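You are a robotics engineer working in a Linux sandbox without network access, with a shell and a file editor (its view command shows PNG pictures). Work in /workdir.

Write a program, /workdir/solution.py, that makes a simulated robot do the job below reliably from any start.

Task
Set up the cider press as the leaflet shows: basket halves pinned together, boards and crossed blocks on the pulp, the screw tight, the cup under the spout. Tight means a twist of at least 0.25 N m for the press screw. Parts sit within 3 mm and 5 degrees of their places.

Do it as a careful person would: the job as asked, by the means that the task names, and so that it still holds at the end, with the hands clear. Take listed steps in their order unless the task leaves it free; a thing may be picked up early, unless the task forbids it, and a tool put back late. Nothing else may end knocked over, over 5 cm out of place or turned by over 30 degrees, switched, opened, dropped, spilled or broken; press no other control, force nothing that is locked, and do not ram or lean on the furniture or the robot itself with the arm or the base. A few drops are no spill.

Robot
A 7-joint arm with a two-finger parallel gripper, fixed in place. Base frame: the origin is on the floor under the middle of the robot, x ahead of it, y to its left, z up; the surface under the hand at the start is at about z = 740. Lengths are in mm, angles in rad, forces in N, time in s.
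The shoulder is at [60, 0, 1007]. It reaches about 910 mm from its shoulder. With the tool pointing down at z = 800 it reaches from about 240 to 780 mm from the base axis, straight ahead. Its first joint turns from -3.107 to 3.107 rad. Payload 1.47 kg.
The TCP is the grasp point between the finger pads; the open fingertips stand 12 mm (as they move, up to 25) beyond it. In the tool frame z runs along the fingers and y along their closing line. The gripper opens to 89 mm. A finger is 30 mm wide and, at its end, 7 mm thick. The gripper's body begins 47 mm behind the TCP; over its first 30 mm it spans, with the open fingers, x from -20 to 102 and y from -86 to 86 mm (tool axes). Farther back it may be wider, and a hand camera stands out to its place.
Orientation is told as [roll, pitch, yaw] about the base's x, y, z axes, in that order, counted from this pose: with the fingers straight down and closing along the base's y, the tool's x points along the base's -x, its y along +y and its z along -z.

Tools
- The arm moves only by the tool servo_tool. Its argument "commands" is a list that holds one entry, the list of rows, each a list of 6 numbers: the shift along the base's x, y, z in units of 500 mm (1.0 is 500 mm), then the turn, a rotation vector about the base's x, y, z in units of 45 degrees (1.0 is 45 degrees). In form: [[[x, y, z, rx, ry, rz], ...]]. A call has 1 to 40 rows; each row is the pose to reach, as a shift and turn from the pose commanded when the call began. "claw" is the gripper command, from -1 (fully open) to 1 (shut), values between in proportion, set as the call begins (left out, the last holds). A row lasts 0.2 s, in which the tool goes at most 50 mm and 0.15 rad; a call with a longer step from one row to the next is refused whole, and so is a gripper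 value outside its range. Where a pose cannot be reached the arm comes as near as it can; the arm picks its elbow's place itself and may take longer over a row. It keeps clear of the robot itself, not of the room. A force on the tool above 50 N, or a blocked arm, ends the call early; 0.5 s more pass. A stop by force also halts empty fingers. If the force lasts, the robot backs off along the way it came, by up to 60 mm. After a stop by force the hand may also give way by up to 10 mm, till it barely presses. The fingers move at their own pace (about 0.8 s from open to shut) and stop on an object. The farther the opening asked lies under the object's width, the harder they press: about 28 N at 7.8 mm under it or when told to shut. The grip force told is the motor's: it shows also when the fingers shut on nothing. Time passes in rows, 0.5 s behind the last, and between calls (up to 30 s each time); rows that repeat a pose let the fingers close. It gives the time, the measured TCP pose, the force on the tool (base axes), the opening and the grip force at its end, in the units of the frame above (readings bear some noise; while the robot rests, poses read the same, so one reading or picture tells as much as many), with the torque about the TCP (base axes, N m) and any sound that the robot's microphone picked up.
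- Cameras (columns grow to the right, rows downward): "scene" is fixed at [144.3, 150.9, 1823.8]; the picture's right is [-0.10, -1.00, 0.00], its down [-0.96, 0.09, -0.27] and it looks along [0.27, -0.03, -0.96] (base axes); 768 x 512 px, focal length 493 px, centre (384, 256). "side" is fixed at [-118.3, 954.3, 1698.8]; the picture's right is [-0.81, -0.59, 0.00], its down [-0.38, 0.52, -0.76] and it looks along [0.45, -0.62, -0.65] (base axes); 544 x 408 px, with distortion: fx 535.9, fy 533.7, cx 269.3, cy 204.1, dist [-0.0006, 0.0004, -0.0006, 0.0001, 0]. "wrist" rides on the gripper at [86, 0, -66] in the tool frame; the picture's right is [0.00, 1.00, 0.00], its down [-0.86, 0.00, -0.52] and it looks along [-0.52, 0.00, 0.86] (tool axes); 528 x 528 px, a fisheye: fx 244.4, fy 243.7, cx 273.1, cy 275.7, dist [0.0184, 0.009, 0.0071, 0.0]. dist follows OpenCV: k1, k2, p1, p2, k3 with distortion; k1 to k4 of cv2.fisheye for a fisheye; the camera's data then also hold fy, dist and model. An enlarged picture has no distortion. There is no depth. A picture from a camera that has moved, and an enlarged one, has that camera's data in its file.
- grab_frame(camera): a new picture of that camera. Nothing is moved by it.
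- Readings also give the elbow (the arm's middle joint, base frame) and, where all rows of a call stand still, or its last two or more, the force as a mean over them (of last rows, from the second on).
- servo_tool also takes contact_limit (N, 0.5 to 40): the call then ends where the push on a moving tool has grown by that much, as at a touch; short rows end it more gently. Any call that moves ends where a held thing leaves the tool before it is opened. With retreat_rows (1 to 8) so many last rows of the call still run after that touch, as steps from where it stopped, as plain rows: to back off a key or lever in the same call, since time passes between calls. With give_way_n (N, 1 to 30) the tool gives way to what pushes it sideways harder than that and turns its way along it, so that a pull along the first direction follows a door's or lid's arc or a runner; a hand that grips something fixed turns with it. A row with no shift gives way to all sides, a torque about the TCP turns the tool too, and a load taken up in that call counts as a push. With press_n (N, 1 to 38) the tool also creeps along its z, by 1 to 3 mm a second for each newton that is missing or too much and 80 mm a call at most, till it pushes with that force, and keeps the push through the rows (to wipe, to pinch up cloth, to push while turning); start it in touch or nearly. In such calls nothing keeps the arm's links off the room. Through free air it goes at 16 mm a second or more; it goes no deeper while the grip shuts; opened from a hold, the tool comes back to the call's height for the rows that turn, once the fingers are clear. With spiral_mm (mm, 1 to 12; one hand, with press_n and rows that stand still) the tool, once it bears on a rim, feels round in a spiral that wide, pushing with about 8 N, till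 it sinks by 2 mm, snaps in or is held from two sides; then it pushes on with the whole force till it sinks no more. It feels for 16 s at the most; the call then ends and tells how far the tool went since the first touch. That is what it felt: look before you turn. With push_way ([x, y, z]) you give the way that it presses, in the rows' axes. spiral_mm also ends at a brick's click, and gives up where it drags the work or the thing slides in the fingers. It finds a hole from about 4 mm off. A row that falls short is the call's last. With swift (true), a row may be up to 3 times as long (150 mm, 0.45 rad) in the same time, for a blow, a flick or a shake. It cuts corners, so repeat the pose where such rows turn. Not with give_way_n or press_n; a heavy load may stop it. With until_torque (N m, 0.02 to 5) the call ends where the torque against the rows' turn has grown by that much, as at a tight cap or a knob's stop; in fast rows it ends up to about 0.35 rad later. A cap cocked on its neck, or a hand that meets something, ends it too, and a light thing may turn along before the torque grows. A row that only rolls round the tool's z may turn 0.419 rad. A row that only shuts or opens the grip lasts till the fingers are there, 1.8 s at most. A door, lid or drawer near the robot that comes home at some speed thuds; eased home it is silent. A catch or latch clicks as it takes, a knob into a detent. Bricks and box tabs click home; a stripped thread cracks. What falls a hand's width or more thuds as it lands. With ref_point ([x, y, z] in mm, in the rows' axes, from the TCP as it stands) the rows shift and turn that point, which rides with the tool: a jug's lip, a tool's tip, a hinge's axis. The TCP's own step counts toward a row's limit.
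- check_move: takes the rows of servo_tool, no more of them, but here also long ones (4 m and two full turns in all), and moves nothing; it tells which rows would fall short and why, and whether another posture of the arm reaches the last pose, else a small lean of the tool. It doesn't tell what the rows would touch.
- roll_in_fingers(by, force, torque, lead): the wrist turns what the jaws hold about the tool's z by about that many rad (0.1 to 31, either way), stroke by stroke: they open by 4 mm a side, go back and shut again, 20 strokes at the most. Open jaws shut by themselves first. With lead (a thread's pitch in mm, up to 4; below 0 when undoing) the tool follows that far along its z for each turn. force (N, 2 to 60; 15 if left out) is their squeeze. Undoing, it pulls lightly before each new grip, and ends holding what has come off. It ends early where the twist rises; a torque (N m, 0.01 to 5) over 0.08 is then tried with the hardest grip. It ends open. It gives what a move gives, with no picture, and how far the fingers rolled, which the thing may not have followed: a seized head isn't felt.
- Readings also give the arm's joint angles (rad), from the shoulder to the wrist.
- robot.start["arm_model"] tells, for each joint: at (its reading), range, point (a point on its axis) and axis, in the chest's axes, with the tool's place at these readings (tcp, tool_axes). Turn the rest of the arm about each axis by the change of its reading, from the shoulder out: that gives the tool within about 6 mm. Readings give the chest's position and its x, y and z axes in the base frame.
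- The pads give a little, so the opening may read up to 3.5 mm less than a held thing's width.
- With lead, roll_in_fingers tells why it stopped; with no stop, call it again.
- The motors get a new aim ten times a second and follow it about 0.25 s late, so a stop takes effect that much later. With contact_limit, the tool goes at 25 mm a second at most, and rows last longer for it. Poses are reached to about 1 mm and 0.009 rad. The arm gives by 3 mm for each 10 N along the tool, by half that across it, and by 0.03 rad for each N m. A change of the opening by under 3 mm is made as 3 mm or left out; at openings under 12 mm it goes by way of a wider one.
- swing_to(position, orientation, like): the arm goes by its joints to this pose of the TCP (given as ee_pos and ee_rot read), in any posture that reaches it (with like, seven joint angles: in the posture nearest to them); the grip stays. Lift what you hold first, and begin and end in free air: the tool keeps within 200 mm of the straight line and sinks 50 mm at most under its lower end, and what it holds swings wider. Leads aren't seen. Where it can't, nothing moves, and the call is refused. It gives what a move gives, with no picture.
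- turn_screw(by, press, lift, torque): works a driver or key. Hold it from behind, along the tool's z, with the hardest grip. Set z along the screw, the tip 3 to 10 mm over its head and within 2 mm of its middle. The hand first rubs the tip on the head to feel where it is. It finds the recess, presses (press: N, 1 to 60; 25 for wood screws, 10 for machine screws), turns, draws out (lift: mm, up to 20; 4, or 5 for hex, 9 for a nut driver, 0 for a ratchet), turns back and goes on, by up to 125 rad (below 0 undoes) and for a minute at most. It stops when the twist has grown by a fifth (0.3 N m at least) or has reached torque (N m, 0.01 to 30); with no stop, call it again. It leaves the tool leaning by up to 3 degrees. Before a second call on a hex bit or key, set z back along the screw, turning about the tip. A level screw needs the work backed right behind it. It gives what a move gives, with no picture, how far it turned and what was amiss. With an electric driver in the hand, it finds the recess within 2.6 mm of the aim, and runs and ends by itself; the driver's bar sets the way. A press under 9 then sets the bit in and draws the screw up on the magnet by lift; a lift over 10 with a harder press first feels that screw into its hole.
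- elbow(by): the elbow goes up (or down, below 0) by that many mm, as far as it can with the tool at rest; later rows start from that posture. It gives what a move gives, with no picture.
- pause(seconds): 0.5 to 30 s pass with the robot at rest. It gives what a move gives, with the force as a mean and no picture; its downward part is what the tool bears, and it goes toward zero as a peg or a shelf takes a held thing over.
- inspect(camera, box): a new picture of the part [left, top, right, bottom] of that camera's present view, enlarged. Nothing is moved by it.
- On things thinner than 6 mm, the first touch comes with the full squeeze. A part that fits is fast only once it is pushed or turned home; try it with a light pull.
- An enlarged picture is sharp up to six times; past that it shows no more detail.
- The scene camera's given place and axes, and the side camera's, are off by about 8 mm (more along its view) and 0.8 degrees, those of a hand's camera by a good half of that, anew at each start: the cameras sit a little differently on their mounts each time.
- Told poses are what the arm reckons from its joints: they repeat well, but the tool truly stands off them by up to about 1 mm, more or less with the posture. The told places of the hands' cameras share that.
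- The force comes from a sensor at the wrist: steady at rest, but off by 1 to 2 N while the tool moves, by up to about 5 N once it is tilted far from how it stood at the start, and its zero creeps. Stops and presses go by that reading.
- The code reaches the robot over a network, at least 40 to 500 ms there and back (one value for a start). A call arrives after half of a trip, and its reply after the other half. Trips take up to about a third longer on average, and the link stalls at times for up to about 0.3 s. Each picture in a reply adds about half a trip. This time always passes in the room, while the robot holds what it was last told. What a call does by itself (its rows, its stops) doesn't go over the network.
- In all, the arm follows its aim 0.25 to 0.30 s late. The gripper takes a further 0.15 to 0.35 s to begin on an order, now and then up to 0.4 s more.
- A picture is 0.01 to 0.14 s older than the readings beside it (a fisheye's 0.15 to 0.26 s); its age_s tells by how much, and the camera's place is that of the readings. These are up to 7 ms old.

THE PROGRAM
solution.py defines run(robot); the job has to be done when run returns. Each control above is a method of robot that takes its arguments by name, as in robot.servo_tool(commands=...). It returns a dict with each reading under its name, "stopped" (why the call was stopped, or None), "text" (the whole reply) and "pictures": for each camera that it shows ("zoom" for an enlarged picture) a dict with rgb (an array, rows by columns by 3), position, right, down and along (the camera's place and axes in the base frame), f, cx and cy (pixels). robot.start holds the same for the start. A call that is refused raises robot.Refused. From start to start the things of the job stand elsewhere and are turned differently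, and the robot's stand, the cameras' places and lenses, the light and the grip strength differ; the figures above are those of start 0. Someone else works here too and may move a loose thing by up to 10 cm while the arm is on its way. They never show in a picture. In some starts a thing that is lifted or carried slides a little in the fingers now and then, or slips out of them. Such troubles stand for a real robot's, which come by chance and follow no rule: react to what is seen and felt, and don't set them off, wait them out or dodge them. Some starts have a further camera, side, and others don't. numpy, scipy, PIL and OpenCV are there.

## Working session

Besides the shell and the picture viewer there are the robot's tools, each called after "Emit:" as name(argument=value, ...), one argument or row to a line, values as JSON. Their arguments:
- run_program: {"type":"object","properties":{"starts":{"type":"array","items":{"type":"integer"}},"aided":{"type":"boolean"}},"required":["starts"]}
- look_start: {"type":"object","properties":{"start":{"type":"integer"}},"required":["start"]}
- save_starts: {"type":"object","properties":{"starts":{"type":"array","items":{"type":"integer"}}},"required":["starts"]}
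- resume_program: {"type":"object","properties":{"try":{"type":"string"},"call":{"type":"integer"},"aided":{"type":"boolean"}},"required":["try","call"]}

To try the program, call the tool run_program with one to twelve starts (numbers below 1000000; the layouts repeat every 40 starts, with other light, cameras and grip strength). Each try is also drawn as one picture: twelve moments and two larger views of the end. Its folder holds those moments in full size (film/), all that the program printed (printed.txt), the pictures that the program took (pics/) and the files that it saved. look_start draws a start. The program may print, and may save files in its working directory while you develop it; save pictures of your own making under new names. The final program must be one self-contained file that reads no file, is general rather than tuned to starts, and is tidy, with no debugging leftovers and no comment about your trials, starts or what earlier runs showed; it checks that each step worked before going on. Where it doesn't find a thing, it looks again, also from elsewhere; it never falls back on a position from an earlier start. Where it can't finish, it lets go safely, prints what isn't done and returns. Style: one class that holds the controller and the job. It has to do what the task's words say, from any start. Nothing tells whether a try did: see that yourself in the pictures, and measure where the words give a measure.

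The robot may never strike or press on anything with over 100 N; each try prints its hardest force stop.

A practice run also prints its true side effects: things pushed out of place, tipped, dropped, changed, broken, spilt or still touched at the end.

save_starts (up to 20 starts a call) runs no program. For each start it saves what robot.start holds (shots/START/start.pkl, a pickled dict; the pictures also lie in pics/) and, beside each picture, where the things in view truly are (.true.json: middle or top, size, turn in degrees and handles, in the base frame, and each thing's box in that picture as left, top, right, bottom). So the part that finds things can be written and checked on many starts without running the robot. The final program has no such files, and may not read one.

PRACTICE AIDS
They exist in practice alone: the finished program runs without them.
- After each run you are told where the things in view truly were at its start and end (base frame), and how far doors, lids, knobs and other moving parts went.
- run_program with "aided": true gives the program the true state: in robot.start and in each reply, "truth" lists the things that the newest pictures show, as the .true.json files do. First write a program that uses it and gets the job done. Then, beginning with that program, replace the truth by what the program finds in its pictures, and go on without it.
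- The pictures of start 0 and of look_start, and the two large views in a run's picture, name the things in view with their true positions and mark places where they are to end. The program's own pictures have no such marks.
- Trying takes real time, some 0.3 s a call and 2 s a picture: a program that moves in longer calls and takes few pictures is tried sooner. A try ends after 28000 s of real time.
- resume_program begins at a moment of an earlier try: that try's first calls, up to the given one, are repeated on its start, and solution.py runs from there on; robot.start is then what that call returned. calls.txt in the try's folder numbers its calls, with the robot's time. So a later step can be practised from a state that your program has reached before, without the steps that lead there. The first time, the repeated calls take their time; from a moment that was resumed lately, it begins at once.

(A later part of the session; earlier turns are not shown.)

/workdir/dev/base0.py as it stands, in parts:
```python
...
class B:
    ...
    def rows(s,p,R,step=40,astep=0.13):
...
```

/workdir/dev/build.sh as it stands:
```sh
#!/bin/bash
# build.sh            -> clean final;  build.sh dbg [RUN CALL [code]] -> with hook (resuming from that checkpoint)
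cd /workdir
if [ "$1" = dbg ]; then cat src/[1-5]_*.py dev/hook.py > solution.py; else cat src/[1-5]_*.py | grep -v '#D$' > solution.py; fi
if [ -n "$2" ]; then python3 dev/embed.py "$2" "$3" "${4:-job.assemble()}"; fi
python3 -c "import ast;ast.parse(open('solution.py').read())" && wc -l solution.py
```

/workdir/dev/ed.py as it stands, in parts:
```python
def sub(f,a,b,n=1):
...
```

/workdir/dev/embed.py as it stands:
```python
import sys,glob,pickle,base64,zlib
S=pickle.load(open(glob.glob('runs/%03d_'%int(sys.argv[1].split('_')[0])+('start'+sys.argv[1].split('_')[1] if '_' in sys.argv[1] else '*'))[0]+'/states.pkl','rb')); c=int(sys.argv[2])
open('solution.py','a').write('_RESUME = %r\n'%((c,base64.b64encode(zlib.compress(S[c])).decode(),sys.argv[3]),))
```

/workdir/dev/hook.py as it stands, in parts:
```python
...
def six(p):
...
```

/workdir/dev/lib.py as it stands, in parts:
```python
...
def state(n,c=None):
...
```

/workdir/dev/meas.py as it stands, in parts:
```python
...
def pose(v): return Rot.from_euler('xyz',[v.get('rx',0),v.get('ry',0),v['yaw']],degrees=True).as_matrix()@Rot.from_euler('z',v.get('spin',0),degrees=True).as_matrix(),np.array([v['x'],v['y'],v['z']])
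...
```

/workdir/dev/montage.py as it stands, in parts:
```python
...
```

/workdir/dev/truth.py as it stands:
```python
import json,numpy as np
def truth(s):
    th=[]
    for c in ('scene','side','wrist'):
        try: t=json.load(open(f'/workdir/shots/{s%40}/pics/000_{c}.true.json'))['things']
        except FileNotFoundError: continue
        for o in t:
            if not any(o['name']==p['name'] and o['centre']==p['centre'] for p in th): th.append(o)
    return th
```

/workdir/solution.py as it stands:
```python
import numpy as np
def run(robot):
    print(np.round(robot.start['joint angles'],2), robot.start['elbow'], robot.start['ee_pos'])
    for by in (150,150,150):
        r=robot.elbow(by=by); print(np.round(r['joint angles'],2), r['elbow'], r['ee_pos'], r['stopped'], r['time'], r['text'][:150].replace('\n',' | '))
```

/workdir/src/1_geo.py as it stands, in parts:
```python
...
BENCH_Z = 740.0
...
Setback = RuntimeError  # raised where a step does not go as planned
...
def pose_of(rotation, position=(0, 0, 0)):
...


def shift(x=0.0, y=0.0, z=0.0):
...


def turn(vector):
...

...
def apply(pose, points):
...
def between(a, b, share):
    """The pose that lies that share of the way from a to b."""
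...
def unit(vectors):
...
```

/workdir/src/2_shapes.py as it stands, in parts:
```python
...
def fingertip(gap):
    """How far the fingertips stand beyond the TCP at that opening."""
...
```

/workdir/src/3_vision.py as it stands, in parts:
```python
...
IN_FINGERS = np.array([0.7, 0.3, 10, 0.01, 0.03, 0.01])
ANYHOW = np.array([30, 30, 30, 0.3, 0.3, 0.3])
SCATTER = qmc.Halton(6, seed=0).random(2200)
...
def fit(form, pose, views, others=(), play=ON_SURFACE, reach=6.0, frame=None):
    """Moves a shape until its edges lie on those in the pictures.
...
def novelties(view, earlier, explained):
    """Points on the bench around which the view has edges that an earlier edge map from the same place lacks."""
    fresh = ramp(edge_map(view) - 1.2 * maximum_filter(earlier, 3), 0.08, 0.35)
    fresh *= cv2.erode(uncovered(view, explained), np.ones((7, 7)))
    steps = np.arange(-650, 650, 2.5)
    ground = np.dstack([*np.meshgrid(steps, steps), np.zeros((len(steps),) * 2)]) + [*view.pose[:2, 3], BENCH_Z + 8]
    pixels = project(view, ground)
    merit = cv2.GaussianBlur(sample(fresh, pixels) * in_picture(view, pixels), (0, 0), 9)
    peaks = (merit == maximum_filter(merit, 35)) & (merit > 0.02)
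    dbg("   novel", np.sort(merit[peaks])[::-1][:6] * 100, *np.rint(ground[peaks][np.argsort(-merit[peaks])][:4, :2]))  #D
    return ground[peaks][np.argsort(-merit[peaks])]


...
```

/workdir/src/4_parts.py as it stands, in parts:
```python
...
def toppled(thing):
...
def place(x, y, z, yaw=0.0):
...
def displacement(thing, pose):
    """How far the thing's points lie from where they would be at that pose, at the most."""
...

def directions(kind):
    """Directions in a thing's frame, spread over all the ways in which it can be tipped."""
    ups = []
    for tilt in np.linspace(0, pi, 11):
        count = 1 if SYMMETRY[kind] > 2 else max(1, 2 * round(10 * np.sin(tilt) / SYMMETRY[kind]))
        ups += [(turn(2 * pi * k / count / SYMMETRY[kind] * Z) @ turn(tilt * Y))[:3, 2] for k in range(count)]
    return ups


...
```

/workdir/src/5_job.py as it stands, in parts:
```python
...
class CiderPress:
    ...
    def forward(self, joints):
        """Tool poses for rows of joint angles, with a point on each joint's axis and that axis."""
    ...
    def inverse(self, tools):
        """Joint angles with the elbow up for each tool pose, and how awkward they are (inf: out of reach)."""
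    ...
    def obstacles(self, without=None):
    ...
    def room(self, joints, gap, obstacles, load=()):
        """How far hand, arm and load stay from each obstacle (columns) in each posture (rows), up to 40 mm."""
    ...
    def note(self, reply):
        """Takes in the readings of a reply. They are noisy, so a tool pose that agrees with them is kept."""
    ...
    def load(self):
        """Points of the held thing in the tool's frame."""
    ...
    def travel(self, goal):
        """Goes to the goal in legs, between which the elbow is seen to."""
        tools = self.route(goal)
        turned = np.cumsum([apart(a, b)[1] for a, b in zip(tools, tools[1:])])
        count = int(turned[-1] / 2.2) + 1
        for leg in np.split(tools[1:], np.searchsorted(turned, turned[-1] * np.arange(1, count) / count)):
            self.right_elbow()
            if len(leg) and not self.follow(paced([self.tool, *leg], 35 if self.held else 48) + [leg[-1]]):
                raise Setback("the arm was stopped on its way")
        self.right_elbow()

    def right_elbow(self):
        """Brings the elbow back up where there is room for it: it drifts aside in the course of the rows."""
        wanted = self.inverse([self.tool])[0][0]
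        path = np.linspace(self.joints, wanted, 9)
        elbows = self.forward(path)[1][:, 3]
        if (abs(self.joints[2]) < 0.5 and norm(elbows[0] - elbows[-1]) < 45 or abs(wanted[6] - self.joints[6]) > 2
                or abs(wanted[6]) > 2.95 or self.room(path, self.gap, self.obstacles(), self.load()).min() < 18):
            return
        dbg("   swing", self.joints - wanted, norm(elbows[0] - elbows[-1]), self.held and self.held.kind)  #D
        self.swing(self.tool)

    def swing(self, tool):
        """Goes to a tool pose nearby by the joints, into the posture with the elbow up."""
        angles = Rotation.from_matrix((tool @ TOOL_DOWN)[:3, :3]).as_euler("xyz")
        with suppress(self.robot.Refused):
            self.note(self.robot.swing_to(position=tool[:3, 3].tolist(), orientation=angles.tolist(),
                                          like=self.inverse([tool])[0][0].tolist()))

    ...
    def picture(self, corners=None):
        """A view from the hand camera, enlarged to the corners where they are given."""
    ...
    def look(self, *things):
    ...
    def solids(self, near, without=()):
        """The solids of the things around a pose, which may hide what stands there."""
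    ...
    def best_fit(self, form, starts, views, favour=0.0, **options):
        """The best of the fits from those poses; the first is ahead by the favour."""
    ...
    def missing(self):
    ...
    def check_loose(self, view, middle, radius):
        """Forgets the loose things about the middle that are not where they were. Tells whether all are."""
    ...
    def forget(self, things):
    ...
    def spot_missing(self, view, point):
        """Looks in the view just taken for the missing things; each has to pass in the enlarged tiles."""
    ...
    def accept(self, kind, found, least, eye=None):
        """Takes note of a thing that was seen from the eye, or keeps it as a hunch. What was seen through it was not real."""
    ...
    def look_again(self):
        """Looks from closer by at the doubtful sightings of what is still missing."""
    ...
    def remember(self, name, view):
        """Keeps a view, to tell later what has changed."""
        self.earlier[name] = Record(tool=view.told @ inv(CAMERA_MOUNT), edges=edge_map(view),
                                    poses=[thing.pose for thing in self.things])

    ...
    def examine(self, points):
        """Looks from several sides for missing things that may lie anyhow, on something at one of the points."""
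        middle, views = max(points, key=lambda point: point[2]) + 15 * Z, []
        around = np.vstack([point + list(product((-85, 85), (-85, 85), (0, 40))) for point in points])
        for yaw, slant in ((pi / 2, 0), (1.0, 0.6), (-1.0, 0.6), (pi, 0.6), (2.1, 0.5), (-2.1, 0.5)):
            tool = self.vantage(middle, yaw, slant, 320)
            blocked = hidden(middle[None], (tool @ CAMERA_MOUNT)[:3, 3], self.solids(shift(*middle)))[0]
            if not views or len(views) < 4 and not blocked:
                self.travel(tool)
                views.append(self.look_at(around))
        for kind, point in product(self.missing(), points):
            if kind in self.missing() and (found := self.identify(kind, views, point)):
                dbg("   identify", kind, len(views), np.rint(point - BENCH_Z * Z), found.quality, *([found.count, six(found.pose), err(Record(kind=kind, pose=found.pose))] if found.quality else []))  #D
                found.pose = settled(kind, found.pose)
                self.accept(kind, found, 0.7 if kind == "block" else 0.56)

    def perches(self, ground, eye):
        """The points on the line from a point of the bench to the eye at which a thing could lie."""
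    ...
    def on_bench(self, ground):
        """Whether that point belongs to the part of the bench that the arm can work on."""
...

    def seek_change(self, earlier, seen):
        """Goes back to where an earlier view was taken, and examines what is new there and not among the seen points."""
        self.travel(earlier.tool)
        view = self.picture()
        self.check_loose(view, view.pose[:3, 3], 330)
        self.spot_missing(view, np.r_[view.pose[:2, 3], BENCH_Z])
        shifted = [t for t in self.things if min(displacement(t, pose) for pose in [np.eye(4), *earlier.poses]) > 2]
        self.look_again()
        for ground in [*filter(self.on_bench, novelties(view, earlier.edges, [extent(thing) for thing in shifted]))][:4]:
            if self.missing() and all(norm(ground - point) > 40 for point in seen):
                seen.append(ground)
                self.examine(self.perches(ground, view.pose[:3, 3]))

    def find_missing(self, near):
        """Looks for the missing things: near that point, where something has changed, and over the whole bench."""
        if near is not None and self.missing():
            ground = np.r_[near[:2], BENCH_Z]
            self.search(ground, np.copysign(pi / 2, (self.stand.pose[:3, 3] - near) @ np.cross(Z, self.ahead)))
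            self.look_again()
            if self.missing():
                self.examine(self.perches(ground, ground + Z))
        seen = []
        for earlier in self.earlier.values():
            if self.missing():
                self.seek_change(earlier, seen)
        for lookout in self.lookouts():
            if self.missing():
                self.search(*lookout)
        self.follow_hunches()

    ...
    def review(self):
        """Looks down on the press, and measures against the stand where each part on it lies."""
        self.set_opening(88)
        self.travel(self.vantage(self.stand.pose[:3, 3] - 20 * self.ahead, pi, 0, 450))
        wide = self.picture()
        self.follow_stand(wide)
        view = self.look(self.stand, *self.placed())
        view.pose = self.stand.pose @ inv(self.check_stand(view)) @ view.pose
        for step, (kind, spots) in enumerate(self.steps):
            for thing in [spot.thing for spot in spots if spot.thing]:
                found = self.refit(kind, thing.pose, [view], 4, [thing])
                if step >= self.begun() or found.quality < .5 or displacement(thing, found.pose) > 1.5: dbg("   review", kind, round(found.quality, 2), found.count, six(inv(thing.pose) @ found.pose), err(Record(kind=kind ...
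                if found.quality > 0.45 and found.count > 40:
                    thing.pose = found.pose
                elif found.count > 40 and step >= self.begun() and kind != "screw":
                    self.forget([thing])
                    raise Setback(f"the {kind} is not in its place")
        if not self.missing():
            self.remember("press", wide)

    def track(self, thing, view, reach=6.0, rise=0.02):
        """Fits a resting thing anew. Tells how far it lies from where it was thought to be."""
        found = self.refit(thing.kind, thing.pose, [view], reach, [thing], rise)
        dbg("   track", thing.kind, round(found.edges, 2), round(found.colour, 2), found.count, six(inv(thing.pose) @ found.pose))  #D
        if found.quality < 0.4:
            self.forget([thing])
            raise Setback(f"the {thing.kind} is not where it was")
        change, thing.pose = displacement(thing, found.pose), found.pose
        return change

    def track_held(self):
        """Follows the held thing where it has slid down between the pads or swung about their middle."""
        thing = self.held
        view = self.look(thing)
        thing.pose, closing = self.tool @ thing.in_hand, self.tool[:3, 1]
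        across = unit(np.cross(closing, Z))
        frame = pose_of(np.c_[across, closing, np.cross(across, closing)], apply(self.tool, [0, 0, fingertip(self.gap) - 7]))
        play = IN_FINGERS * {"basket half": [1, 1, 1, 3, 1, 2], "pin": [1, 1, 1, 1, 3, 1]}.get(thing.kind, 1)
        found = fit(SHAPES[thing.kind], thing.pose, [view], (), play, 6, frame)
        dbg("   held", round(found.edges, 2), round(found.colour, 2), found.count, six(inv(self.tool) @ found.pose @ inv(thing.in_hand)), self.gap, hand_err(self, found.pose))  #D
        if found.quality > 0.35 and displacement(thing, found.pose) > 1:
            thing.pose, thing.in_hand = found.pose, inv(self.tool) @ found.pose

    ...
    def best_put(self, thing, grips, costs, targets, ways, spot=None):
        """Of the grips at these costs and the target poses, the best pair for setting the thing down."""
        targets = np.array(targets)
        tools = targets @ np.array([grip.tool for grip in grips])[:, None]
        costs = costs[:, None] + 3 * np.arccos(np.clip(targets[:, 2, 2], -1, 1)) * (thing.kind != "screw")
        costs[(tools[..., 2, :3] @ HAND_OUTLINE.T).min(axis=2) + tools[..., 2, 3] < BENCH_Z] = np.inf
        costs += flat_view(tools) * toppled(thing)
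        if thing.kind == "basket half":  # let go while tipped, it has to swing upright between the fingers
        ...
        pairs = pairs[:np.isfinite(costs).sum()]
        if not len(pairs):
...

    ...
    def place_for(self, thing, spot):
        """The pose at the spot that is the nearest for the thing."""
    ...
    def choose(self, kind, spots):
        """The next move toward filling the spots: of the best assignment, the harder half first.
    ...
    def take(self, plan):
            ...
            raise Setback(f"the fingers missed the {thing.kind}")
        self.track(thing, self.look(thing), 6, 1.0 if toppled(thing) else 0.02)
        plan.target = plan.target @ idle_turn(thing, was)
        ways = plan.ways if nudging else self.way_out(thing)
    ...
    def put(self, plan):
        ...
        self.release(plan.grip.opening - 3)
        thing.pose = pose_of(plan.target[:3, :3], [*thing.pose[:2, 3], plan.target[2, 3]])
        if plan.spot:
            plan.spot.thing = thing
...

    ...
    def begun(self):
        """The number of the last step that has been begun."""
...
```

```bash
cd /workdir; cat > /tmp/e.py <<'E'
from ed import *
# elbow
between('5','    def right_elbow(self):','    def swing(self, tool):','''    def right_elbow(self):
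        """Brings the elbow back up, by the joints where there is room: it drifts aside in the course of the rows."""
        wanted = self.inverse([self.tool])[0][0]
        path = np.linspace(self.joints, wanted, 9)
        drift = norm(np.diff(self.forward(path[::8])[1][:, 3], axis=0))
        if abs(self.joints[2]) < 0.5 and drift < 45:
            return
        dbg("   swing", self.joints - wanted, drift, self.held and self.held.kind)  #D
        if (abs(wanted[6] - self.joints[6]) < 2 and abs(wanted[6]) < 2.95
                and self.room(path, self.gap, self.obstacles(), self.load()).min() > 18):
            self.swing(self.tool)
        elif drift > 70:
            with suppress(self.robot.Refused):
                self.note(self.robot.elbow(by=150))
                dbg("   lifted elbow", self.joints - wanted)  #D

''')
sub('5','count = int(turned[-1] / 2.2) + 1','count = int(turned[-1] / 1.7) + 1')
# search order
between('5','    def seek_change(self, earlier, seen):','    def find_missing(self, near):','''    def changes(self, earlier):
        """Goes back to where an earlier view was taken. Tells how plainly and where something new may lie there."""
        self.travel(earlier.tool)
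        view = self.picture()
        self.check_loose(view, view.pose[:3, 3], 330)
        self.spot_missing(view, np.r_[view.pose[:2, 3], BENCH_Z])
        shifted = [t for t in [self.stand, *self.things] if min(displacement(t, pose) for pose in earlier.poses) > 2]
        self.look_again()
        return [(merit, ground, view.pose[:3, 3]) for merit, ground in novelties(view, earlier.edges, map(extent, shifted))
                if self.on_bench(ground)][:4]

''')
sub('5','''        seen = []
        for earlier in self.earlier.values():
            if self.missing():
                self.seek_change(earlier, seen)
''','''        changes, seen = [], []
        for earlier in self.earlier.values():
            if self.missing():
                changes += self.changes(earlier)
        for _, ground, eye in sorted(changes, key=lambda change: -change[0]):
            if self.missing() and len(seen) < 8 and all(norm(ground - point) > 40 for point in seen):
                seen.append(ground)
                self.examine(self.perches(ground, eye))
''')
sub('5','poses=[thing.pose for thing in self.things])','poses=[thing.pose for thing in [self.stand, *self.things]])')
sub('3','''    return ground[peaks][np.argsort(-merit[peaks])]''','''    return sorted(zip(merit[peaks], ground[peaks]), key=lambda peak: -peak[0])''')
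sub('3','"""Points on the bench around which the view has edges that an earlier edge map from the same place lacks."""','"""How plainly, and around which points on the bench, the view has edges that an earlier edge map lacks."""')
sub('5','self.accept(kind, found, 0.7 if kind == "block" else 0.56)','self.accept(kind, found, 0.56 if kind in ("pin", "screw") else 0.7)')
# review
sub('5','''                if found.quality > 0.45 and found.count > 40:
                    thing.pose = found.pose
                elif found.count > 40 and step >= self.begun() and kind != "screw":
                    self.forget([thing])
                    raise Setback(f"the {kind} is not in its place")
''','''                if found.quality > 0.45 and found.count > 40:
                    thing.pose = found.pose
                elif found.count > 40 and step >= self.begun() and kind != "screw":
                    self.track_askew(thing, view)
''')
sub('5','''    def track(self, thing, view, reach=6.0, rise=0.02):''','''    def track_askew(self, thing, view):
        """Fits a thing that has not come down flat at its place."""
        found = fit(SHAPES[thing.kind], thing.pose, [view], self.solids(thing.pose, [thing]), ANYHOW, 11)
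        dbg("   askew", thing.kind, found.quality, six(inv(thing.pose) @ found.pose))  #D
        if found.quality < 0.65:
            self.forget([thing])
            raise Setback(f"the {thing.kind} is not in its place")
        thing.pose = found.pose

    def track(self, thing, view, reach=6.0, rise=0.02):''')
sub('5','''    def track_held(self):''','''    def between_pads(self):
        """The middle of the pads' contact."""
        return apply(self.tool, [0, 0, fingertip(self.gap) - 7])

    def track_gripped(self, thing):
        """Fits a thing that the fingers have just shut on. They roll a toppled basket half onto two of its staves."""
        view, pads = self.look(thing), shift(*self.between_pads())
        if thing.kind == "basket half" and toppled(thing):
            starts = [pads @ turn(angle * thing.pose[:3, 2]) @ inv(pads) @ thing.pose for angle in (0, -0.15, 0.15)]
            thing.pose = self.best_fit(SHAPES[thing.kind], starts, [view], play=ROLLED, frame=pads).pose
        self.track(thing, view, 6, 1.0 if toppled(thing) else 0.02)

    def track_held(self):''')
sub('5','frame = pose_of(np.c_[across, closing, np.cross(across, closing)], apply(self.tool, [0, 0, fingertip(self.gap) - 7]))','frame = pose_of(np.c_[across, closing, np.cross(across, closing)], self.between_pads())')
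sub('5','        self.track(thing, self.look(thing), 6, 1.0 if toppled(thing) else 0.02)\n','        self.track_gripped(thing)\n')
sub('3','ANYHOW = ','ROLLED = np.array([3, 3, 3, 0.1, 0.1, 0.1])\nANYHOW = ')
# leaned targets
sub('5','''        targets = np.array(targets)
        tools =''','''        outward = (targets[0][:3, 3] - self.base) * [1, 1, 0]
        if spot and thing.kind in ("board", "block", "disc") and norm(outward) > 600:  # leaned, it gets farther out
            targets = [pose_of(turn(lean * np.cross(unit(outward), Z))[:3, :3] @ target[:3, :3], target[:3, 3])
                       for lean in (0, 0.02, 0.04) for target in targets]
        targets = np.array(targets)
        tools =''')
sub('5','''        thing.pose = pose_of(plan.target[:3, :3], [*thing.pose[:2, 3], plan.target[2, 3]])
''','''        rest = self.place_for(thing, plan.spot) if plan.spot else plan.target
        thing.pose = pose_of(rest[:3, :3], [*thing.pose[:2, 3], rest[2, 3]])
''')
E
cd dev; PYTHONPATH=. python3 /tmp/e.py; cd ..; sed -n '/^def uncovered/,/^def [a-t]/p' src/3_vision.py; sed -n '/^def turn/,/^def [a-s]/p' src/1_geo.py; cat dev/plansim.py | head -50
```

```text
def uncovered(view, bodies=()):
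    """A mask of the picture: 0 where the hand or one of the convex bodies (given by corners) shows, else 1."""
    free = np.ones(view.size[::-1], np.float32)
    for corners in [*view.hand_corners, *bodies]:
        cv2.fillConvexPoly(free, cv2.convexHull(project(view, corners).astype(np.int32)), 0)
    return free


def edge_map(view):
def turn(vector):
    return pose_of(Rotation.from_rotvec(vector).as_matrix())


def twist(six):
    """The pose that a shift (first three) and a rotation vector (last three) lead to."""
    return shift(*six[:3]) @ turn(six[3:])


def untwist(pose):
    return np.r_[pose[:3, 3], Rotation.from_matrix(pose[:3, :3]).as_rotvec()]


def apply(pose, points):
import sys; sys.path.insert(0,'/workdir/dev'); import lib; from lib import *
lib.VERBOSE=False
W=pickle.load(open('/workdir/dev/worlds.pkl','rb'))
def world(s):
    st=pickle.load(open(f'/workdir/shots/{s}/start.pkl','rb')); job=CiderPress(Record(start=st)); w=W[s]
    job.stand=Record(kind='stand',pose=w['stand'],seated=True); job.furniture=job.furniture+w['furniture'][2:]; job.bench=w['bench']
    job.things=[Record(kind=k,pose=p,seated=False) for k,p in w['things']]
    return job
def lean(t): return round(np.degrees(np.arccos(min(1,-t[2,2]))))
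def why(job,t,spots):
    import collections
    names=['floor','col','wall','leaf','leaf2','stand']+[x.kind for x in job.things]; G=grips_of(t); obs=job.obstacles()
    tools=[t.pose@g.tool for g in G]; j,s=job.inverse([shift(*job.way_out(t)[-1])@a if b==35 else a@shift(z=-b) for a in tools for b in(0,35,70)]); j=j.reshape(-1,3,7); ok=np.isfinite(s.reshape(-1,3).max(axis=1))
    R=[(job.room(j[k],G[k].opening,obs).min(axis=0),k) for k in np.flatnonzero(ok)]; R.sort(key=lambda r:-r[0].min()); good=[k for r,k in R if r.min()>.3]
    msg=f'   {t.kind} r={norm(t.pose[:2,3]-[60,0]):.0f} grips {len(G)} reach {ok.sum()} free {len(good)} '
    if not good: return msg+str([(lean(G[k].tool),{n:round(v) for n,v in zip(names,r) if v<.3}) for r,k in R[:4]])
    names=['floor','col','wall','leaf','leaf2','stand']+[x.kind for x in job.things if x is not t]; obs=job.obstacles(t); n=SYMMETRY[t.kind]; P=[]
    for sp in spots:
        pr=[(k,turn(2*pi*i/n*Z)) for k in good for i in range(n)]; ways=[(0,0,0),*WAY_IN[t.kind]]
        j,s=job.inverse([job.stand.pose@shift(*w)@sp.pose@a@G[k].tool for k,a in pr for w in ways]); j=j.reshape(len(pr),-1,7); ok=np.isfinite(s.reshape(len(pr),-1).max(axis=1))
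        P+=[(job.room(j[i],G[pr[i][0]].width+7,obs).min(axis=0),pr[i][0]) for i in np.flatnonzero(ok)[:400]]
    P.sort(key=lambda r:-r[0].min())
    return msg+f'leans {sorted({lean(G[k].tool) for k in good})} put reach {len(P)} '+str([(lean(G[k].tool),{n:round(v) for n,v in zip(names,r) if v<.3}) for r,k in P[:3]])
def apply_plan(job,p,out):
    out.append((f'{p.thing.kind[:3]}{p.cost:.1f}/' if p.cost>3.2 or p.thing.kind=='screw' else '')+str(lean(p.grip.tool))+('' if p.spot else 'STAGE'))
    p.thing.pose=shift(z=-13.5*bool(p.spot and p.thing.kind=='screw'))@p.target
    if p.spot: p.spot.thing=p.thing
if __name__=='__main__':
  for s in (map(int,sys.argv[1:]) if len(sys.argv)>1 else range(40)):
    job=world(s); job.ahead=job.stand.pose[:3,0]*np.sign(job.stand.pose[:3,0]@(job.stand.pose[:3,3]-job.base)); job.open_air=job.stand.pose[:3,3]-100*job.ahead; job.mark_work_area(); out=[]; notes=[]; t0=time.time()
    job.plan_ahead()
    for t in job.in_the_way:
        p=job.stopover(t); out.append('early-'+t.kind)
        if np.isfinite(p.cost): apply_plan(job,p,out)
        else: out.append('FAIL')
    if job.nearer: job.stand.pose=job.nearer.pose; job.nearer=None; out.append('PULL')
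    for kind,spots in job.steps:
        for it in range(5):
            loose=job.loose(kind); free=[p for p in spots if p.thing is None]
            if not free or not loose: break
            try: apply_plan(job,job.choose(kind,free),out)
            except Setback:
                out.append(kind[:3].upper()+':XXX'); notes.append(why(job,loose[0],free)); loose[0].pose=job.stand.pose@free[0].pose; loose[0].seated=True; free[0].thing=loose[0]
    print(s,' '.join(out),f't{time.time()-t0:.0f}',*['\n'+n for n in notes],flush=True)
```

```bash
cd /workdir; export OMP_NUM_THREADS=1; dev/build.sh dbg; (python3 dev/plansim.py $(seq 0 19) > /tmp/p1.txt 2>&1 &  python3 dev/plansim.py $(seq 20 39) > /tmp/p2.txt 2>&1; wait); cat /tmp/p1.txt /tmp/p2.txt | grep "XXX\|FAIL\|Error\|PULL\|Trace\|^   " | cut -c1-250; cat /tmp/p1.txt /tmp/p2.txt | wc -l; cat > /tmp/a.py <<'E'
import sys; sys.path.insert(0,'/workdir/dev')
from lib import *
job=state('32_107',320)
for kind,spots in job.steps[2:]:
    for it in range(4):
        free=[p for p in spots if p.thing is None]
        if not free: break
        p=job.choose(kind,free); print(kind,p.thing.kind,round(p.cost,1),bool(p.spot),round(np.degrees(np.arccos(min(1,p.target[2,2]))),1),six(p.grip.tool@TOOL_DOWN))
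        p.thing.pose=p.target
        if p.spot: p.spot.thing=p.thing; p.thing.pose=job.place_for(p.thing,p.spot)
E
python3 /tmp/a.py
```

```text
2141 solution.py
12 PULL 30 30 0 10 15 0 0 0 15 15 0 scr1.9/15 0 t12
23 early-block 0STAGE PULL bas4.1/40 15 10 10 0 0 0 0 15 15 0 scr5.8/90STAGE scr1.9/60 0 t38
27 early-block blo4.0/0STAGE early-block blo4.5/15STAGE PULL 30 15 20 0 0 0 0 0 blo3.5/15 15 15 scr5.1/90STAGE scr1.7/50 0 t42
40
board board 2.8 True 2.3 [30.0 -0.0 38.6 | 0.0 -0.0 90.0]
block block 2.4 True 0.0 [-0.0 -5.2 30.5 | 11.8 11.8 -89.4]
block block 2.4 True 0.0 [-0.0 -5.2 30.5 | 11.8 11.8 -89.4]
block block 5.8 True 2.3 [0.0 -24.1 31.6 | -23.5 23.5 87.8]
block block 2.6 True 0.0 [0.0 -6.8 30.5 | -11.8 11.8 89.4]
disc disc 1.9 True 0.0 [2.8 -4.9 35.1 | 7.9 13.6 -59.6]
screw screw 5.4 False 78.7 [-12.3 2.8 74.2 | -8.9 -79.6 -10.6]
screw screw 1.7 True 0.0 [-6.2 1.4 122.1 | -4.5 -39.8 -12.3]
cup cup 1.9 True 0.0 [-24.0 0.0 56.7 | -0.0 -0.0 -90.0]
```

```bash
cd /workdir; cat > /tmp/e.py <<'E'
from ed import *
sub('5','''  # leaned, it gets farther out
            targets = [pose_of(turn(lean * np.cross(unit(outward), Z))[:3, :3] @ target[:3, :3], target[:3, 3])
                       for lean in (0, 0.02, 0.04) for target in targets]
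''','''  # leaned, it gets farther out
            targets = [leaned(thing.kind, target, lean * np.cross(unit(outward), Z))
                       for lean in (0, 0.03, 0.06) for target in targets]
''')
sub('4','''def directions(kind):''','''def leaned(kind, pose, tilt):
    """The pose tilted by that rotation vector, with the thing's lowest corner as low as before."""
    tilted = pose_of((turn(tilt) @ pose)[:3, :3], pose[:3, 3])
    before, after = (apply(p, SHAPES[kind].corners)[:, 2].min() for p in (pose, tilted))
    return shift(z=before - after) @ tilted


def directions(kind):''')
E
cd dev; PYTHONPATH=. python3 /tmp/e.py; cd ..; export OMP_NUM_THREADS=1; python3 /tmp/a.py; cat dev/inject.py
```

```text
board board 2.7 True 3.4 [30.0 -0.0 38.6 | 0.0 -0.0 90.0]
block block 2.4 True 0.0 [-0.0 -5.2 30.5 | 11.8 11.8 -89.4]
block block 2.4 True 0.0 [-0.0 -5.2 30.5 | 11.8 11.8 -89.4]
block block 3.2 True 3.4 [0.0 -6.8 30.5 | -11.8 11.8 89.4]
block block 2.7 True 0.0 [0.0 -6.8 30.5 | -11.8 11.8 89.4]
disc disc 1.9 True 3.4 [-0.0 0.0 32.0 | -0.0 -0.0 -30.0]
screw screw 5.4 False 78.7 [-12.3 2.8 74.2 | -8.9 -79.6 -10.6]
screw screw 1.7 True 0.0 [-6.2 1.4 122.1 | -4.5 -39.8 -12.3]
cup cup 1.9 True 0.0 [-24.0 0.0 56.7 | -0.0 -0.0 -90.0]

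_travel = CiderPress.travel
_SETS = [['pin', 'disc', 'cup'], ['basket half', 'block', 'screw', 'disc'], ['pin', 'board', 'disc', 'block'], ['basket half', 'pin', 'cup']]
def _dropping(self, goal):
    if not hasattr(_D, 'drops'):
        seed = int(abs(self.robot.start['joint angles'][0]) * 1000 + abs(self.stand.pose[0, 3] if self.stand else 0) // 20); _D.rng = np.random.default_rng(seed); _D.drops = list(_SETS[seed % len(_SETS)]); dbg('DROPS', _D.drops)
    if self.held and self.held.kind in _D.drops and not toppled(self.held.way_back.__class__(kind=self.held.kind, pose=self.held.way_back.target)):
        lost = self.held; _D.drops.remove(lost.kind)
        rows = paced(self.route(goal), 35); k = max(1, int(len(rows) * _D.rng.uniform(0.2, 0.45 if lost.kind == 'cup' else 0.75)))
        self.follow(rows[:k]); self.held = None; dbg('INJECT', lost.kind, np.rint(lost.pose[:3, 3] - BENCH_Z * Z))
        self.follow(rows[k:k + 3] + rows[k:k + 3][-1:] * 3, claw=float(np.clip(1 - (min(88, self.gap + 24) + 0.4) / 44.6, -1, 1)))
        self.follow([self.tool] * 4, claw=1.0); self.forget([lost]); self.last_seen = None
        raise Setback('injected')
    _travel(self, goal)
CiderPress.travel = _dropping
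```

```bash
cd /workdir; dev/build.sh dbg; cat dev/inject.py >> solution.py; python3 -c "import ast;ast.parse(open('solution.py').read())"
```

```text
2148 solution.py
```

Emit:
run_program(
  starts=[147,81,82,83,84,85,86,88],
  aided=true,
)

```text
start 147: the program ran to its end; ended at 2471 s after 1235 calls; force stops 0; side effects: press screw on the floor; picture: runs/034_start147/film.png
truly, at the start (base frame, mm): press stand middle [470.0, 531.0, 824.0], turned -42.0 degrees; basket half middle [318.0, 787.0, 795.0], turned 105.0 degrees; pressing board middle [165.0, 684.0, 753.0], turned 115.0 degrees; basket half middle [689.0, 457.0, 795.0], turned -122.0 degrees; pressing board middle [712.0, 252.0, 753.0], turned 76.0 degrees; pressing block middle [312.0, 396.0, 750.0], turned 78.0 degrees; pressing block middle [247.0, 484.0, 750.0], turned -161.0 degrees; pressing block middle [164.0, 559.0, 750.0], turned 32.0 degrees; pressing block middle [65.0, 629.0, 750.0], turned 7.0 degrees; thrust disc middle [574.0, 306.0, 749.0], turned -32.0 degrees; locking pin middle [415.0, 278.0, 782.0], turned -46.0 degrees; locking pin middle [453.0, 238.0, 782.0], turned -46.0 degrees; juice cup middle [272.0, 577.0, 766.0], turned 71.0 degrees; press screw middle [593.0, 117.0, 758.0], turned 108.0 degrees; pin rack middle [460.0, 231.0, 760.0], turned -46.0 degrees
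truly, at the end (base frame, mm): press stand middle [444.0, 496.0, 824.0], turned -41.0 degrees; basket half middle [439.0, 490.0, 879.0], turned 139.0 degrees; pressing board middle [442.0, 494.0, 912.0], turned 139.0 degrees; basket half middle [488.0, 547.0, 879.0], turned -41.0 degrees; pressing board middle [483.0, 542.0, 912.0], turned -41.0 degrees; pressing block middle [481.0, 538.0, 955.0], turned 49.0 degrees; pressing block middle [446.0, 499.0, 955.0], turned -130.0 degrees; pressing block middle [444.0, 536.0, 935.0], turned -41.0 degrees; pressing block middle [484.0, 502.0, 935.0], turned -41.0 degrees; thrust disc middle [464.0, 519.0, 974.0], turned -111.0 degrees; locking pin middle [526.0, 465.0, 924.0], turned -41.0 degrees; locking pin middle [401.0, 573.0, 924.0], turned -41.0 degrees; juice cup middle [272.0, 577.0, 766.0], turned 71.0 degrees; pin rack middle [460.0, 231.0, 760.0], turned -46.0 degrees
Stopped, because a screw was not found. Not done: screw, cup, tightening the screw.

start 81: the program ran to its end; ended at 2782 s after 1236 calls; force stops 0; side effects: press screw on the floor; cabin log5b was pushed out of place; press disc was dropped, not set down; press half1 was dropped, not set down; press screw was dropped, not set down; picture: runs/034_start81/film.png
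truly, at the start (base frame, mm): press stand middle [398.0, 430.0, 824.0], turned -48.0 degrees; basket half middle [278.0, 686.0, 795.0], turned -56.0 degrees; pressing board middle [145.0, 587.0, 753.0], turned -50.0 degrees; basket half middle [712.0, 426.0, 795.0], turned -164.0 degrees; pressing board middle [690.0, 171.0, 753.0], turned -162.0 degrees; pressing block middle [216.0, 321.0, 750.0], turned 99.0 degrees; pressing block middle [153.0, 392.0, 750.0], turned -156.0 degrees; pressing block middle [80.0, 501.0, 750.0], turned -77.0 degrees; pressing block middle [104.0, 718.0, 750.0], turned -40.0 degrees; thrust disc middle [567.0, 255.0, 749.0], turned 48.0 degrees; locking pin middle [427.0, 146.0, 782.0], turned -54.0 degrees; locking pin middle [460.0, 102.0, 782.0], turned -54.0 degrees; juice cup middle [215.0, 496.0, 766.0], turned 41.0 degrees; press screw middle [501.0, 45.0, 801.0], turned -54.0 degrees; short green log middle [-3.0, 612.0, 750.0], turned 45.0 degrees; leaflet middle [487.0, 716.0, 873.0], turned -46.0 degrees
truly, at the end (base frame, mm): press stand middle [436.0, 360.0, 824.0], turned -48.0 degrees; basket half middle [488.0, 406.0, 879.0], turned -47.0 degrees; pressing board middle [436.0, 359.0, 912.0], turned 133.0 degrees; basket half middle [432.0, 354.0, 879.0], turned 133.0 degrees; pressing board middle [482.0, 400.0, 912.0], turned -47.0 degrees; pressing block middle [478.0, 397.0, 955.0], turned 42.0 degrees; pressing block middle [476.0, 361.0, 935.0], turned 132.0 degrees; pressing block middle [266.0, 475.0, 750.0], turned -176.0 degrees; pressing block middle [441.0, 399.0, 935.0], turned -47.0 degrees; thrust disc middle [459.0, 380.0, 974.0], turned 141.0 degrees; locking pin middle [516.0, 319.0,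 924.0], turned -46.0 degrees; locking pin middle [404.0, 442.0, 924.0], turned -48.0 degrees; juice cup middle [215.0, 496.0, 766.0], turned 41.0 degrees; press screw middle [321.0, -273.0, 61.0], turned -143.0 degrees; short plain log middle [424.0, 379.0, 955.0], turned -47.0 degrees
Stopped, because no grip was found for the screw. Not done: screw, cup, tightening the screw.

start 82: the program ran to its end; ended at 1723 s after 752 calls; force stops 0; side effects: none; picture: runs/034_start82/film.png
truly, at the start (base frame, mm): press stand middle [548.0, 18.0, 824.0], turned -91.0 degrees; basket half middle [611.0, 282.0, 795.0], turned -92.0 degrees; pressing board middle [504.0, 349.0, 753.0], turned -96.0 degrees; basket half middle [659.0, -274.0, 795.0], turned 25.0 degrees; pressing board middle [483.0, -327.0, 753.0], turned -69.0 degrees; pressing block middle [509.0, 207.0, 750.0], turned 69.0 degrees; pressing block middle [416.0, 202.0, 750.0], turned -153.0 degrees; pressing block middle [372.0, 290.0, 750.0], turned -92.0 degrees; pressing block middle [348.0, 365.0, 750.0], turned 135.0 degrees; thrust disc middle [472.0, -198.0, 749.0], turned -94.0 degrees; locking pin middle [360.0, -148.0, 782.0], turned -96.0 degrees; locking pin middle [354.0, -203.0, 782.0], turned -96.0 degrees; juice cup middle [298.0, 114.0, 766.0], turned 176.0 degrees; press screw middle [319.0, -20.0, 758.0], turned -112.0 degrees; short green log middle [380.0, 435.0, 750.0], turned 0.0 degrees; short plain log middle [380.0, 485.0, 750.0], turned 0.0 degrees
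truly, at the end (base frame, mm): press stand middle [547.0, 18.0, 824.0], turned -91.0 degrees; basket half middle [614.0, 17.0, 879.0], turned -91.0 degrees; pressing board middle [545.0, 18.0, 912.0], turned 89.0 degrees; basket half middle [540.0, 19.0, 879.0], turned 89.0 degrees; pressing board middle [608.0, 16.0, 912.0], turned -91.0 degrees; pressing block middle [578.0, 44.0, 935.0], turned 89.0 degrees; pressing block middle [603.0, 17.0, 955.0], turned -1.0 degrees; pressing block middle [550.0, 18.0, 955.0], turned -1.0 degrees; pressing block middle [576.0, -8.0, 935.0], turned 89.0 degrees; thrust disc middle [576.0, 17.0, 974.0], turned 55.0 degrees; locking pin middle [576.0, -65.0, 924.0], turned -91.0 degrees; locking pin middle [579.0, 100.0, 924.0], turned 87.0 degrees; juice cup middle [443.0, 20.0, 782.0], turned 88.0 degrees; press screw middle [577.0, 18.0, 950.0], turned 91.0 degrees; leaflet middle [824.0, 180.0, 873.0], turned -87.0 degrees; pin rack middle [352.0, -212.0, 760.0], turned -96.0 degrees
The cider press is set up.

start 83: the program ran to its end; ended at 3344 s after 1349 calls; force stops 0; side effects: none; picture: runs/034_start83/film.png
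truly, at the start (base frame, mm): press stand middle [308.0, 516.0, 824.0], turned -46.0 degrees; basket half middle [243.0, 766.0, 795.0], turned -44.0 degrees; pressing board middle [15.0, 679.0, 753.0], turned 139.0 degrees; basket half middle [588.0, 451.0, 795.0], turned -94.0 degrees; pressing board middle [506.0, 238.0, 753.0], turned -25.0 degrees; pressing block middle [19.0, 507.0, 750.0], turned -124.0 degrees; pressing block middle [132.0, 423.0, 750.0], turned -160.0 degrees; pressing block middle [-39.0, 610.0, 750.0], turned 0.0 degrees; pressing block middle [125.0, 715.0, 750.0], turned 49.0 degrees; thrust disc middle [404.0, 345.0, 749.0], turned -48.0 degrees; locking pin middle [369.0, 232.0, 782.0], turned -47.0 degrees; locking pin middle [407.0, 192.0, 782.0], turned -47.0 degrees; juice cup middle [118.0, 599.0, 766.0], turned -102.0 degrees; press screw middle [455.0, 141.0, 801.0], turned -47.0 degrees; short green log middle [-109.0, 718.0, 750.0], turned 45.0 degrees
truly, at the end (base frame, mm): press stand middle [346.0, 527.0, 824.0], turned -46.0 degrees; basket half middle [395.0, 575.0, 879.0], turned -47.0 degrees; pressing board middle [15.0, 679.0, 753.0], turned 139.0 degrees; basket half middle [340.0, 522.0, 879.0], turned 133.0 degrees; pressing board middle [506.0, 238.0, 753.0], turned -25.0 degrees; pressing block middle [19.0, 507.0, 750.0], turned -124.0 degrees; pressing block middle [132.0, 423.0, 750.0], turned -160.0 degrees; pressing block middle [-39.0, 610.0, 750.0], turned 0.0 degrees; pressing block middle [125.0, 715.0, 750.0], turned 49.0 degrees; thrust disc middle [404.0, 345.0, 749.0], turned -48.0 degrees; locking pin middle [188.0, 91.0, 52.0], turned 41.0 degrees; locking pin middle [425.0, 488.0,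 924.0], turned 133.0 degrees; juice cup middle [118.0, 599.0, 766.0], turned -102.0 degrees; press screw middle [455.0, 141.0, 801.0], turned -47.0 degrees
Stopped, because no grip was found for the pin. Not done: pin, board, board, block, block, block, block, disc, screw, cup, tightening the screw.

start 84: the program ran to its end; ended at 1570 s after 626 calls; force stops 0; side effects: none; picture: runs/034_start84/film.png
truly, at the start (base frame, mm): press stand middle [486.0, 107.0, 824.0], turned -101.0 degrees; basket half middle [565.0, 378.0, 795.0], turned -86.0 degrees; pressing board middle [327.0, 359.0, 753.0], turned -1.0 degrees; basket half middle [766.0, -43.0, 795.0], turned -47.0 degrees; pressing board middle [436.0, -278.0, 753.0], turned 38.0 degrees; pressing block middle [275.0, 69.0, 750.0], turned 35.0 degrees; pressing block middle [264.0, 255.0, 750.0], turned -52.0 degrees; pressing block middle [350.0, 473.0, 750.0], turned 66.0 degrees; pressing block middle [472.0, 442.0, 750.0], turned -147.0 degrees; thrust disc middle [427.0, -100.0, 749.0], turned -95.0 degrees; locking pin middle [288.0, -74.0, 782.0], turned -87.0 degrees; locking pin middle [291.0, -129.0, 782.0], turned -87.0 degrees; juice cup middle [454.0, 320.0, 766.0], turned -116.0 degrees; press screw middle [295.0, -199.0, 801.0], turned -87.0 degrees
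truly, at the end (base frame, mm): press stand middle [486.0, 107.0, 824.0], turned -101.0 degrees; basket half middle [478.0, 108.0, 879.0], turned 79.0 degrees; pressing board middle [327.0, 359.0, 753.0], turned -1.0 degrees; basket half middle [553.0, 93.0, 879.0], turned -101.0 degrees; pressing board middle [436.0, -278.0, 753.0], turned 38.0 degrees; pressing block middle [275.0, 69.0, 750.0], turned 35.0 degrees; pressing block middle [264.0, 255.0, 750.0], turned -52.0 degrees; pressing block middle [350.0, 473.0, 750.0], turned 66.0 degrees; pressing block middle [472.0, 442.0, 750.0], turned -147.0 degrees; thrust disc middle [427.0, -100.0, 749.0], turned -95.0 degrees; locking pin middle [500.0, 19.0, 924.0], turned -102.0 degrees; locking pin middle [547.0, 105.0, 905.0], turned 114.0 degrees; juice cup middle [454.0, 320.0, 766.0], turned -116.0 degrees; press screw middle [295.0, -199.0, 801.0], turned -87.0 degrees; pin rack middle [292.0, -139.0, 760.0], turned -87.0 degrees
Stopped, because no grip was found for the pin. Not done: pin, board, board, block, block, block, block, disc, screw, cup, tightening the screw.

start 85: the program ran to its end; ended at 1179 s after 582 calls; force stops 0; side effects: none; picture: runs/034_start85/film.png
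truly, at the start (base frame, mm): press stand middle [546.0, 37.0, 824.0], turned -89.0 degrees; basket half middle [614.0, 286.0, 795.0], turned -111.0 degrees; pressing board middle [474.0, 395.0, 753.0], turned -91.0 degrees; basket half middle [671.0, -250.0, 795.0], turned 54.0 degrees; pressing board middle [498.0, -276.0, 753.0], turned -172.0 degrees; pressing block middle [477.0, 178.0, 750.0], turned 90.0 degrees; pressing block middle [338.0, 7.0, 750.0], turned 167.0 degrees; pressing block middle [321.0, 318.0, 750.0], turned -55.0 degrees; pressing block middle [402.0, 367.0, 750.0], turned -176.0 degrees; thrust disc middle [496.0, -155.0, 749.0], turned -84.0 degrees; locking pin middle [365.0, -127.0, 782.0], turned -91.0 degrees; locking pin middle [364.0, -182.0, 782.0], turned -91.0 degrees; juice cup middle [428.0, 250.0, 766.0], turned -178.0 degrees; press screw middle [363.0, -252.0, 801.0], turned -91.0 degrees; pin rack middle [364.0, -192.0, 760.0], turned -91.0 degrees
truly, at the end (base frame, mm): press stand middle [546.0, 37.0, 824.0], turned -89.0 degrees; basket half middle [538.0, 37.0, 879.0], turned 91.0 degrees; pressing board middle [544.0, 37.0, 912.0], turned 91.0 degrees; basket half middle [613.0, 38.0, 879.0], turned -89.0 degrees; pressing board middle [606.0, 38.0, 912.0], turned -89.0 degrees; pressing block middle [601.0, 38.0, 955.0], turned -179.0 degrees; pressing block middle [549.0, 37.0, 955.0], turned 1.0 degrees; pressing block middle [575.0, 64.0, 935.0], turned -89.0 degrees; pressing block middle [576.0, 12.0, 935.0], turned 91.0 degrees; thrust disc middle [575.0, 37.0, 974.0], turned -135.0 degrees; locking pin middle [574.0, 120.0, 924.0], turned -88.0 degrees; locking pin middle [576.0, -45.0, 924.0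], turned 93.0 degrees; juice cup middle [441.0, 35.0, 782.0], turned -118.0 degrees; press screw middle [576.0, 37.0, 950.0], turned -83.0 degrees; leaflet middle [816.0, 178.0, 873.0], turned -90.0 degrees; pin rack middle [364.0, -192.0, 760.0], turned -91.0 degrees
The cider press is set up.

start 86: the program ran to its end; ended at 1935 s after 878 calls; force stops 0; side effects: none; picture: runs/034_start86/film.png
truly, at the start (base frame, mm): press stand middle [558.0, 41.0, 824.0], turned -88.0 degrees; basket half middle [690.0, 307.0, 795.0], turned 112.0 degrees; pressing board middle [519.0, 334.0, 753.0], turned -78.0 degrees; basket half middle [693.0, -209.0, 795.0], turned 129.0 degrees; pressing board middle [541.0, -299.0, 753.0], turned -76.0 degrees; pressing block middle [540.0, 228.0, 750.0], turned 99.0 degrees; pressing block middle [403.0, 266.0, 750.0], turned -129.0 degrees; pressing block middle [357.0, 357.0, 750.0], turned 38.0 degrees; pressing block middle [407.0, 442.0, 750.0], turned 93.0 degrees; thrust disc middle [525.0, -140.0, 749.0], turned -90.0 degrees; locking pin middle [402.0, -154.0, 782.0], turned -89.0 degrees; locking pin middle [403.0, -209.0, 782.0], turned -89.0 degrees; juice cup middle [365.0, 28.0, 766.0], turned -86.0 degrees; press screw middle [398.0, -348.0, 758.0], turned 62.0 degrees; pin rack middle [403.0, -219.0, 760.0], turned -89.0 degrees
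truly, at the end (base frame, mm): press stand middle [557.0, 42.0, 824.0], turned -88.0 degrees; basket half middle [550.0, 41.0, 879.0], turned 91.0 degrees; pressing board middle [556.0, 42.0, 912.0], turned 92.0 degrees; basket half middle [625.0, 43.0, 879.0], turned -89.0 degrees; pressing board middle [618.0, 43.0, 912.0], turned -89.0 degrees; pressing block middle [612.0, 43.0, 955.0], turned -178.0 degrees; pressing block middle [586.0, 69.0, 935.0], turned 92.0 degrees; pressing block middle [587.0, 17.0, 935.0], turned 91.0 degrees; pressing block middle [561.0, 42.0, 955.0], turned -179.0 degrees; thrust disc middle [585.0, 43.0, 974.0], turned 108.0 degrees; locking pin middle [585.0, 125.0, 924.0], turned -89.0 degrees; locking pin middle [589.0, -40.0, 924.0], turned -88.0 degrees; juice cup middle [452.0, 38.0, 782.0], turned -26.0 degrees; press screw middle [587.0, 43.0, 950.0], turned 106.0 degrees; pin rack middle [403.0, -219.0, 760.0], turned -89.0 degrees
The cider press is set up.

start 88: the program ran to its end; ended at 1936 s after 1085 calls; force stops 0; side effects: cabin log5b was pushed out of place; press half1 was dropped, not set down; press disc was dropped, not set down; press screw was dropped, not set down; picture: runs/034_start88/film.png
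truly, at the start (base frame, mm): press stand middle [373.0, 436.0, 824.0], turned -40.0 degrees; basket half middle [268.0, 737.0, 795.0], turned 134.0 degrees; pressing board middle [133.0, 692.0, 753.0], turned -51.0 degrees; basket half middle [746.0, 376.0, 795.0], turned -4.0 degrees; pressing board middle [643.0, 206.0, 753.0], turned 125.0 degrees; pressing block middle [213.0, 507.0, 750.0], turned -37.0 degrees; pressing block middle [135.0, 538.0, 750.0], turned 128.0 degrees; pressing block middle [96.0, 562.0, 750.0], turned -45.0 degrees; pressing block middle [8.0, 578.0, 750.0], turned 52.0 degrees; thrust disc middle [514.0, 281.0, 749.0], turned -36.0 degrees; locking pin middle [411.0, 238.0, 782.0], turned -51.0 degrees; locking pin middle [446.0, 195.0, 782.0], turned -51.0 degrees; juice cup middle [271.0, 600.0, 766.0], turned -134.0 degrees; press screw middle [584.0, 98.0, 758.0], turned 5.0 degrees
truly, at the end (base frame, mm): press stand middle [327.0, 413.0, 824.0], turned -40.0 degrees; basket half middle [322.0, 408.0, 879.0], turned 140.0 degrees; pressing board middle [325.0, 414.0, 912.0], turned 140.0 degrees; basket half middle [371.0, 466.0, 879.0], turned -41.0 degrees; pressing board middle [366.0, 462.0, 912.0], turned -40.0 degrees; pressing block middle [328.0, 419.0, 955.0], turned -130.0 degrees; pressing block middle [293.0, 481.0, 945.0], turned 142.0 degrees; pressing block middle [365.0, 421.0, 935.0], turned -40.0 degrees; pressing block middle [328.0, 456.0, 935.0], turned -40.0 degrees; thrust disc middle [348.0, 437.0, 976.0], turned 21.0 degrees; locking pin middle [282.0, 492.0, 925.0], turned -39.0 degrees; locking pin middle [408.0, 383.0, 924.0], turned -38.0 degrees; juice cup middle [258.0, 334.0, 782.0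], turned 5.0 degrees; press screw middle [347.0, 436.0, 953.0], turned 65.0 degrees; short plain log middle [343.0, 476.0, 959.0], turned 140.0 degrees; pin rack middle [453.0, 187.0, 760.0], turned -51.0 degrees
The cider press is set up.
```

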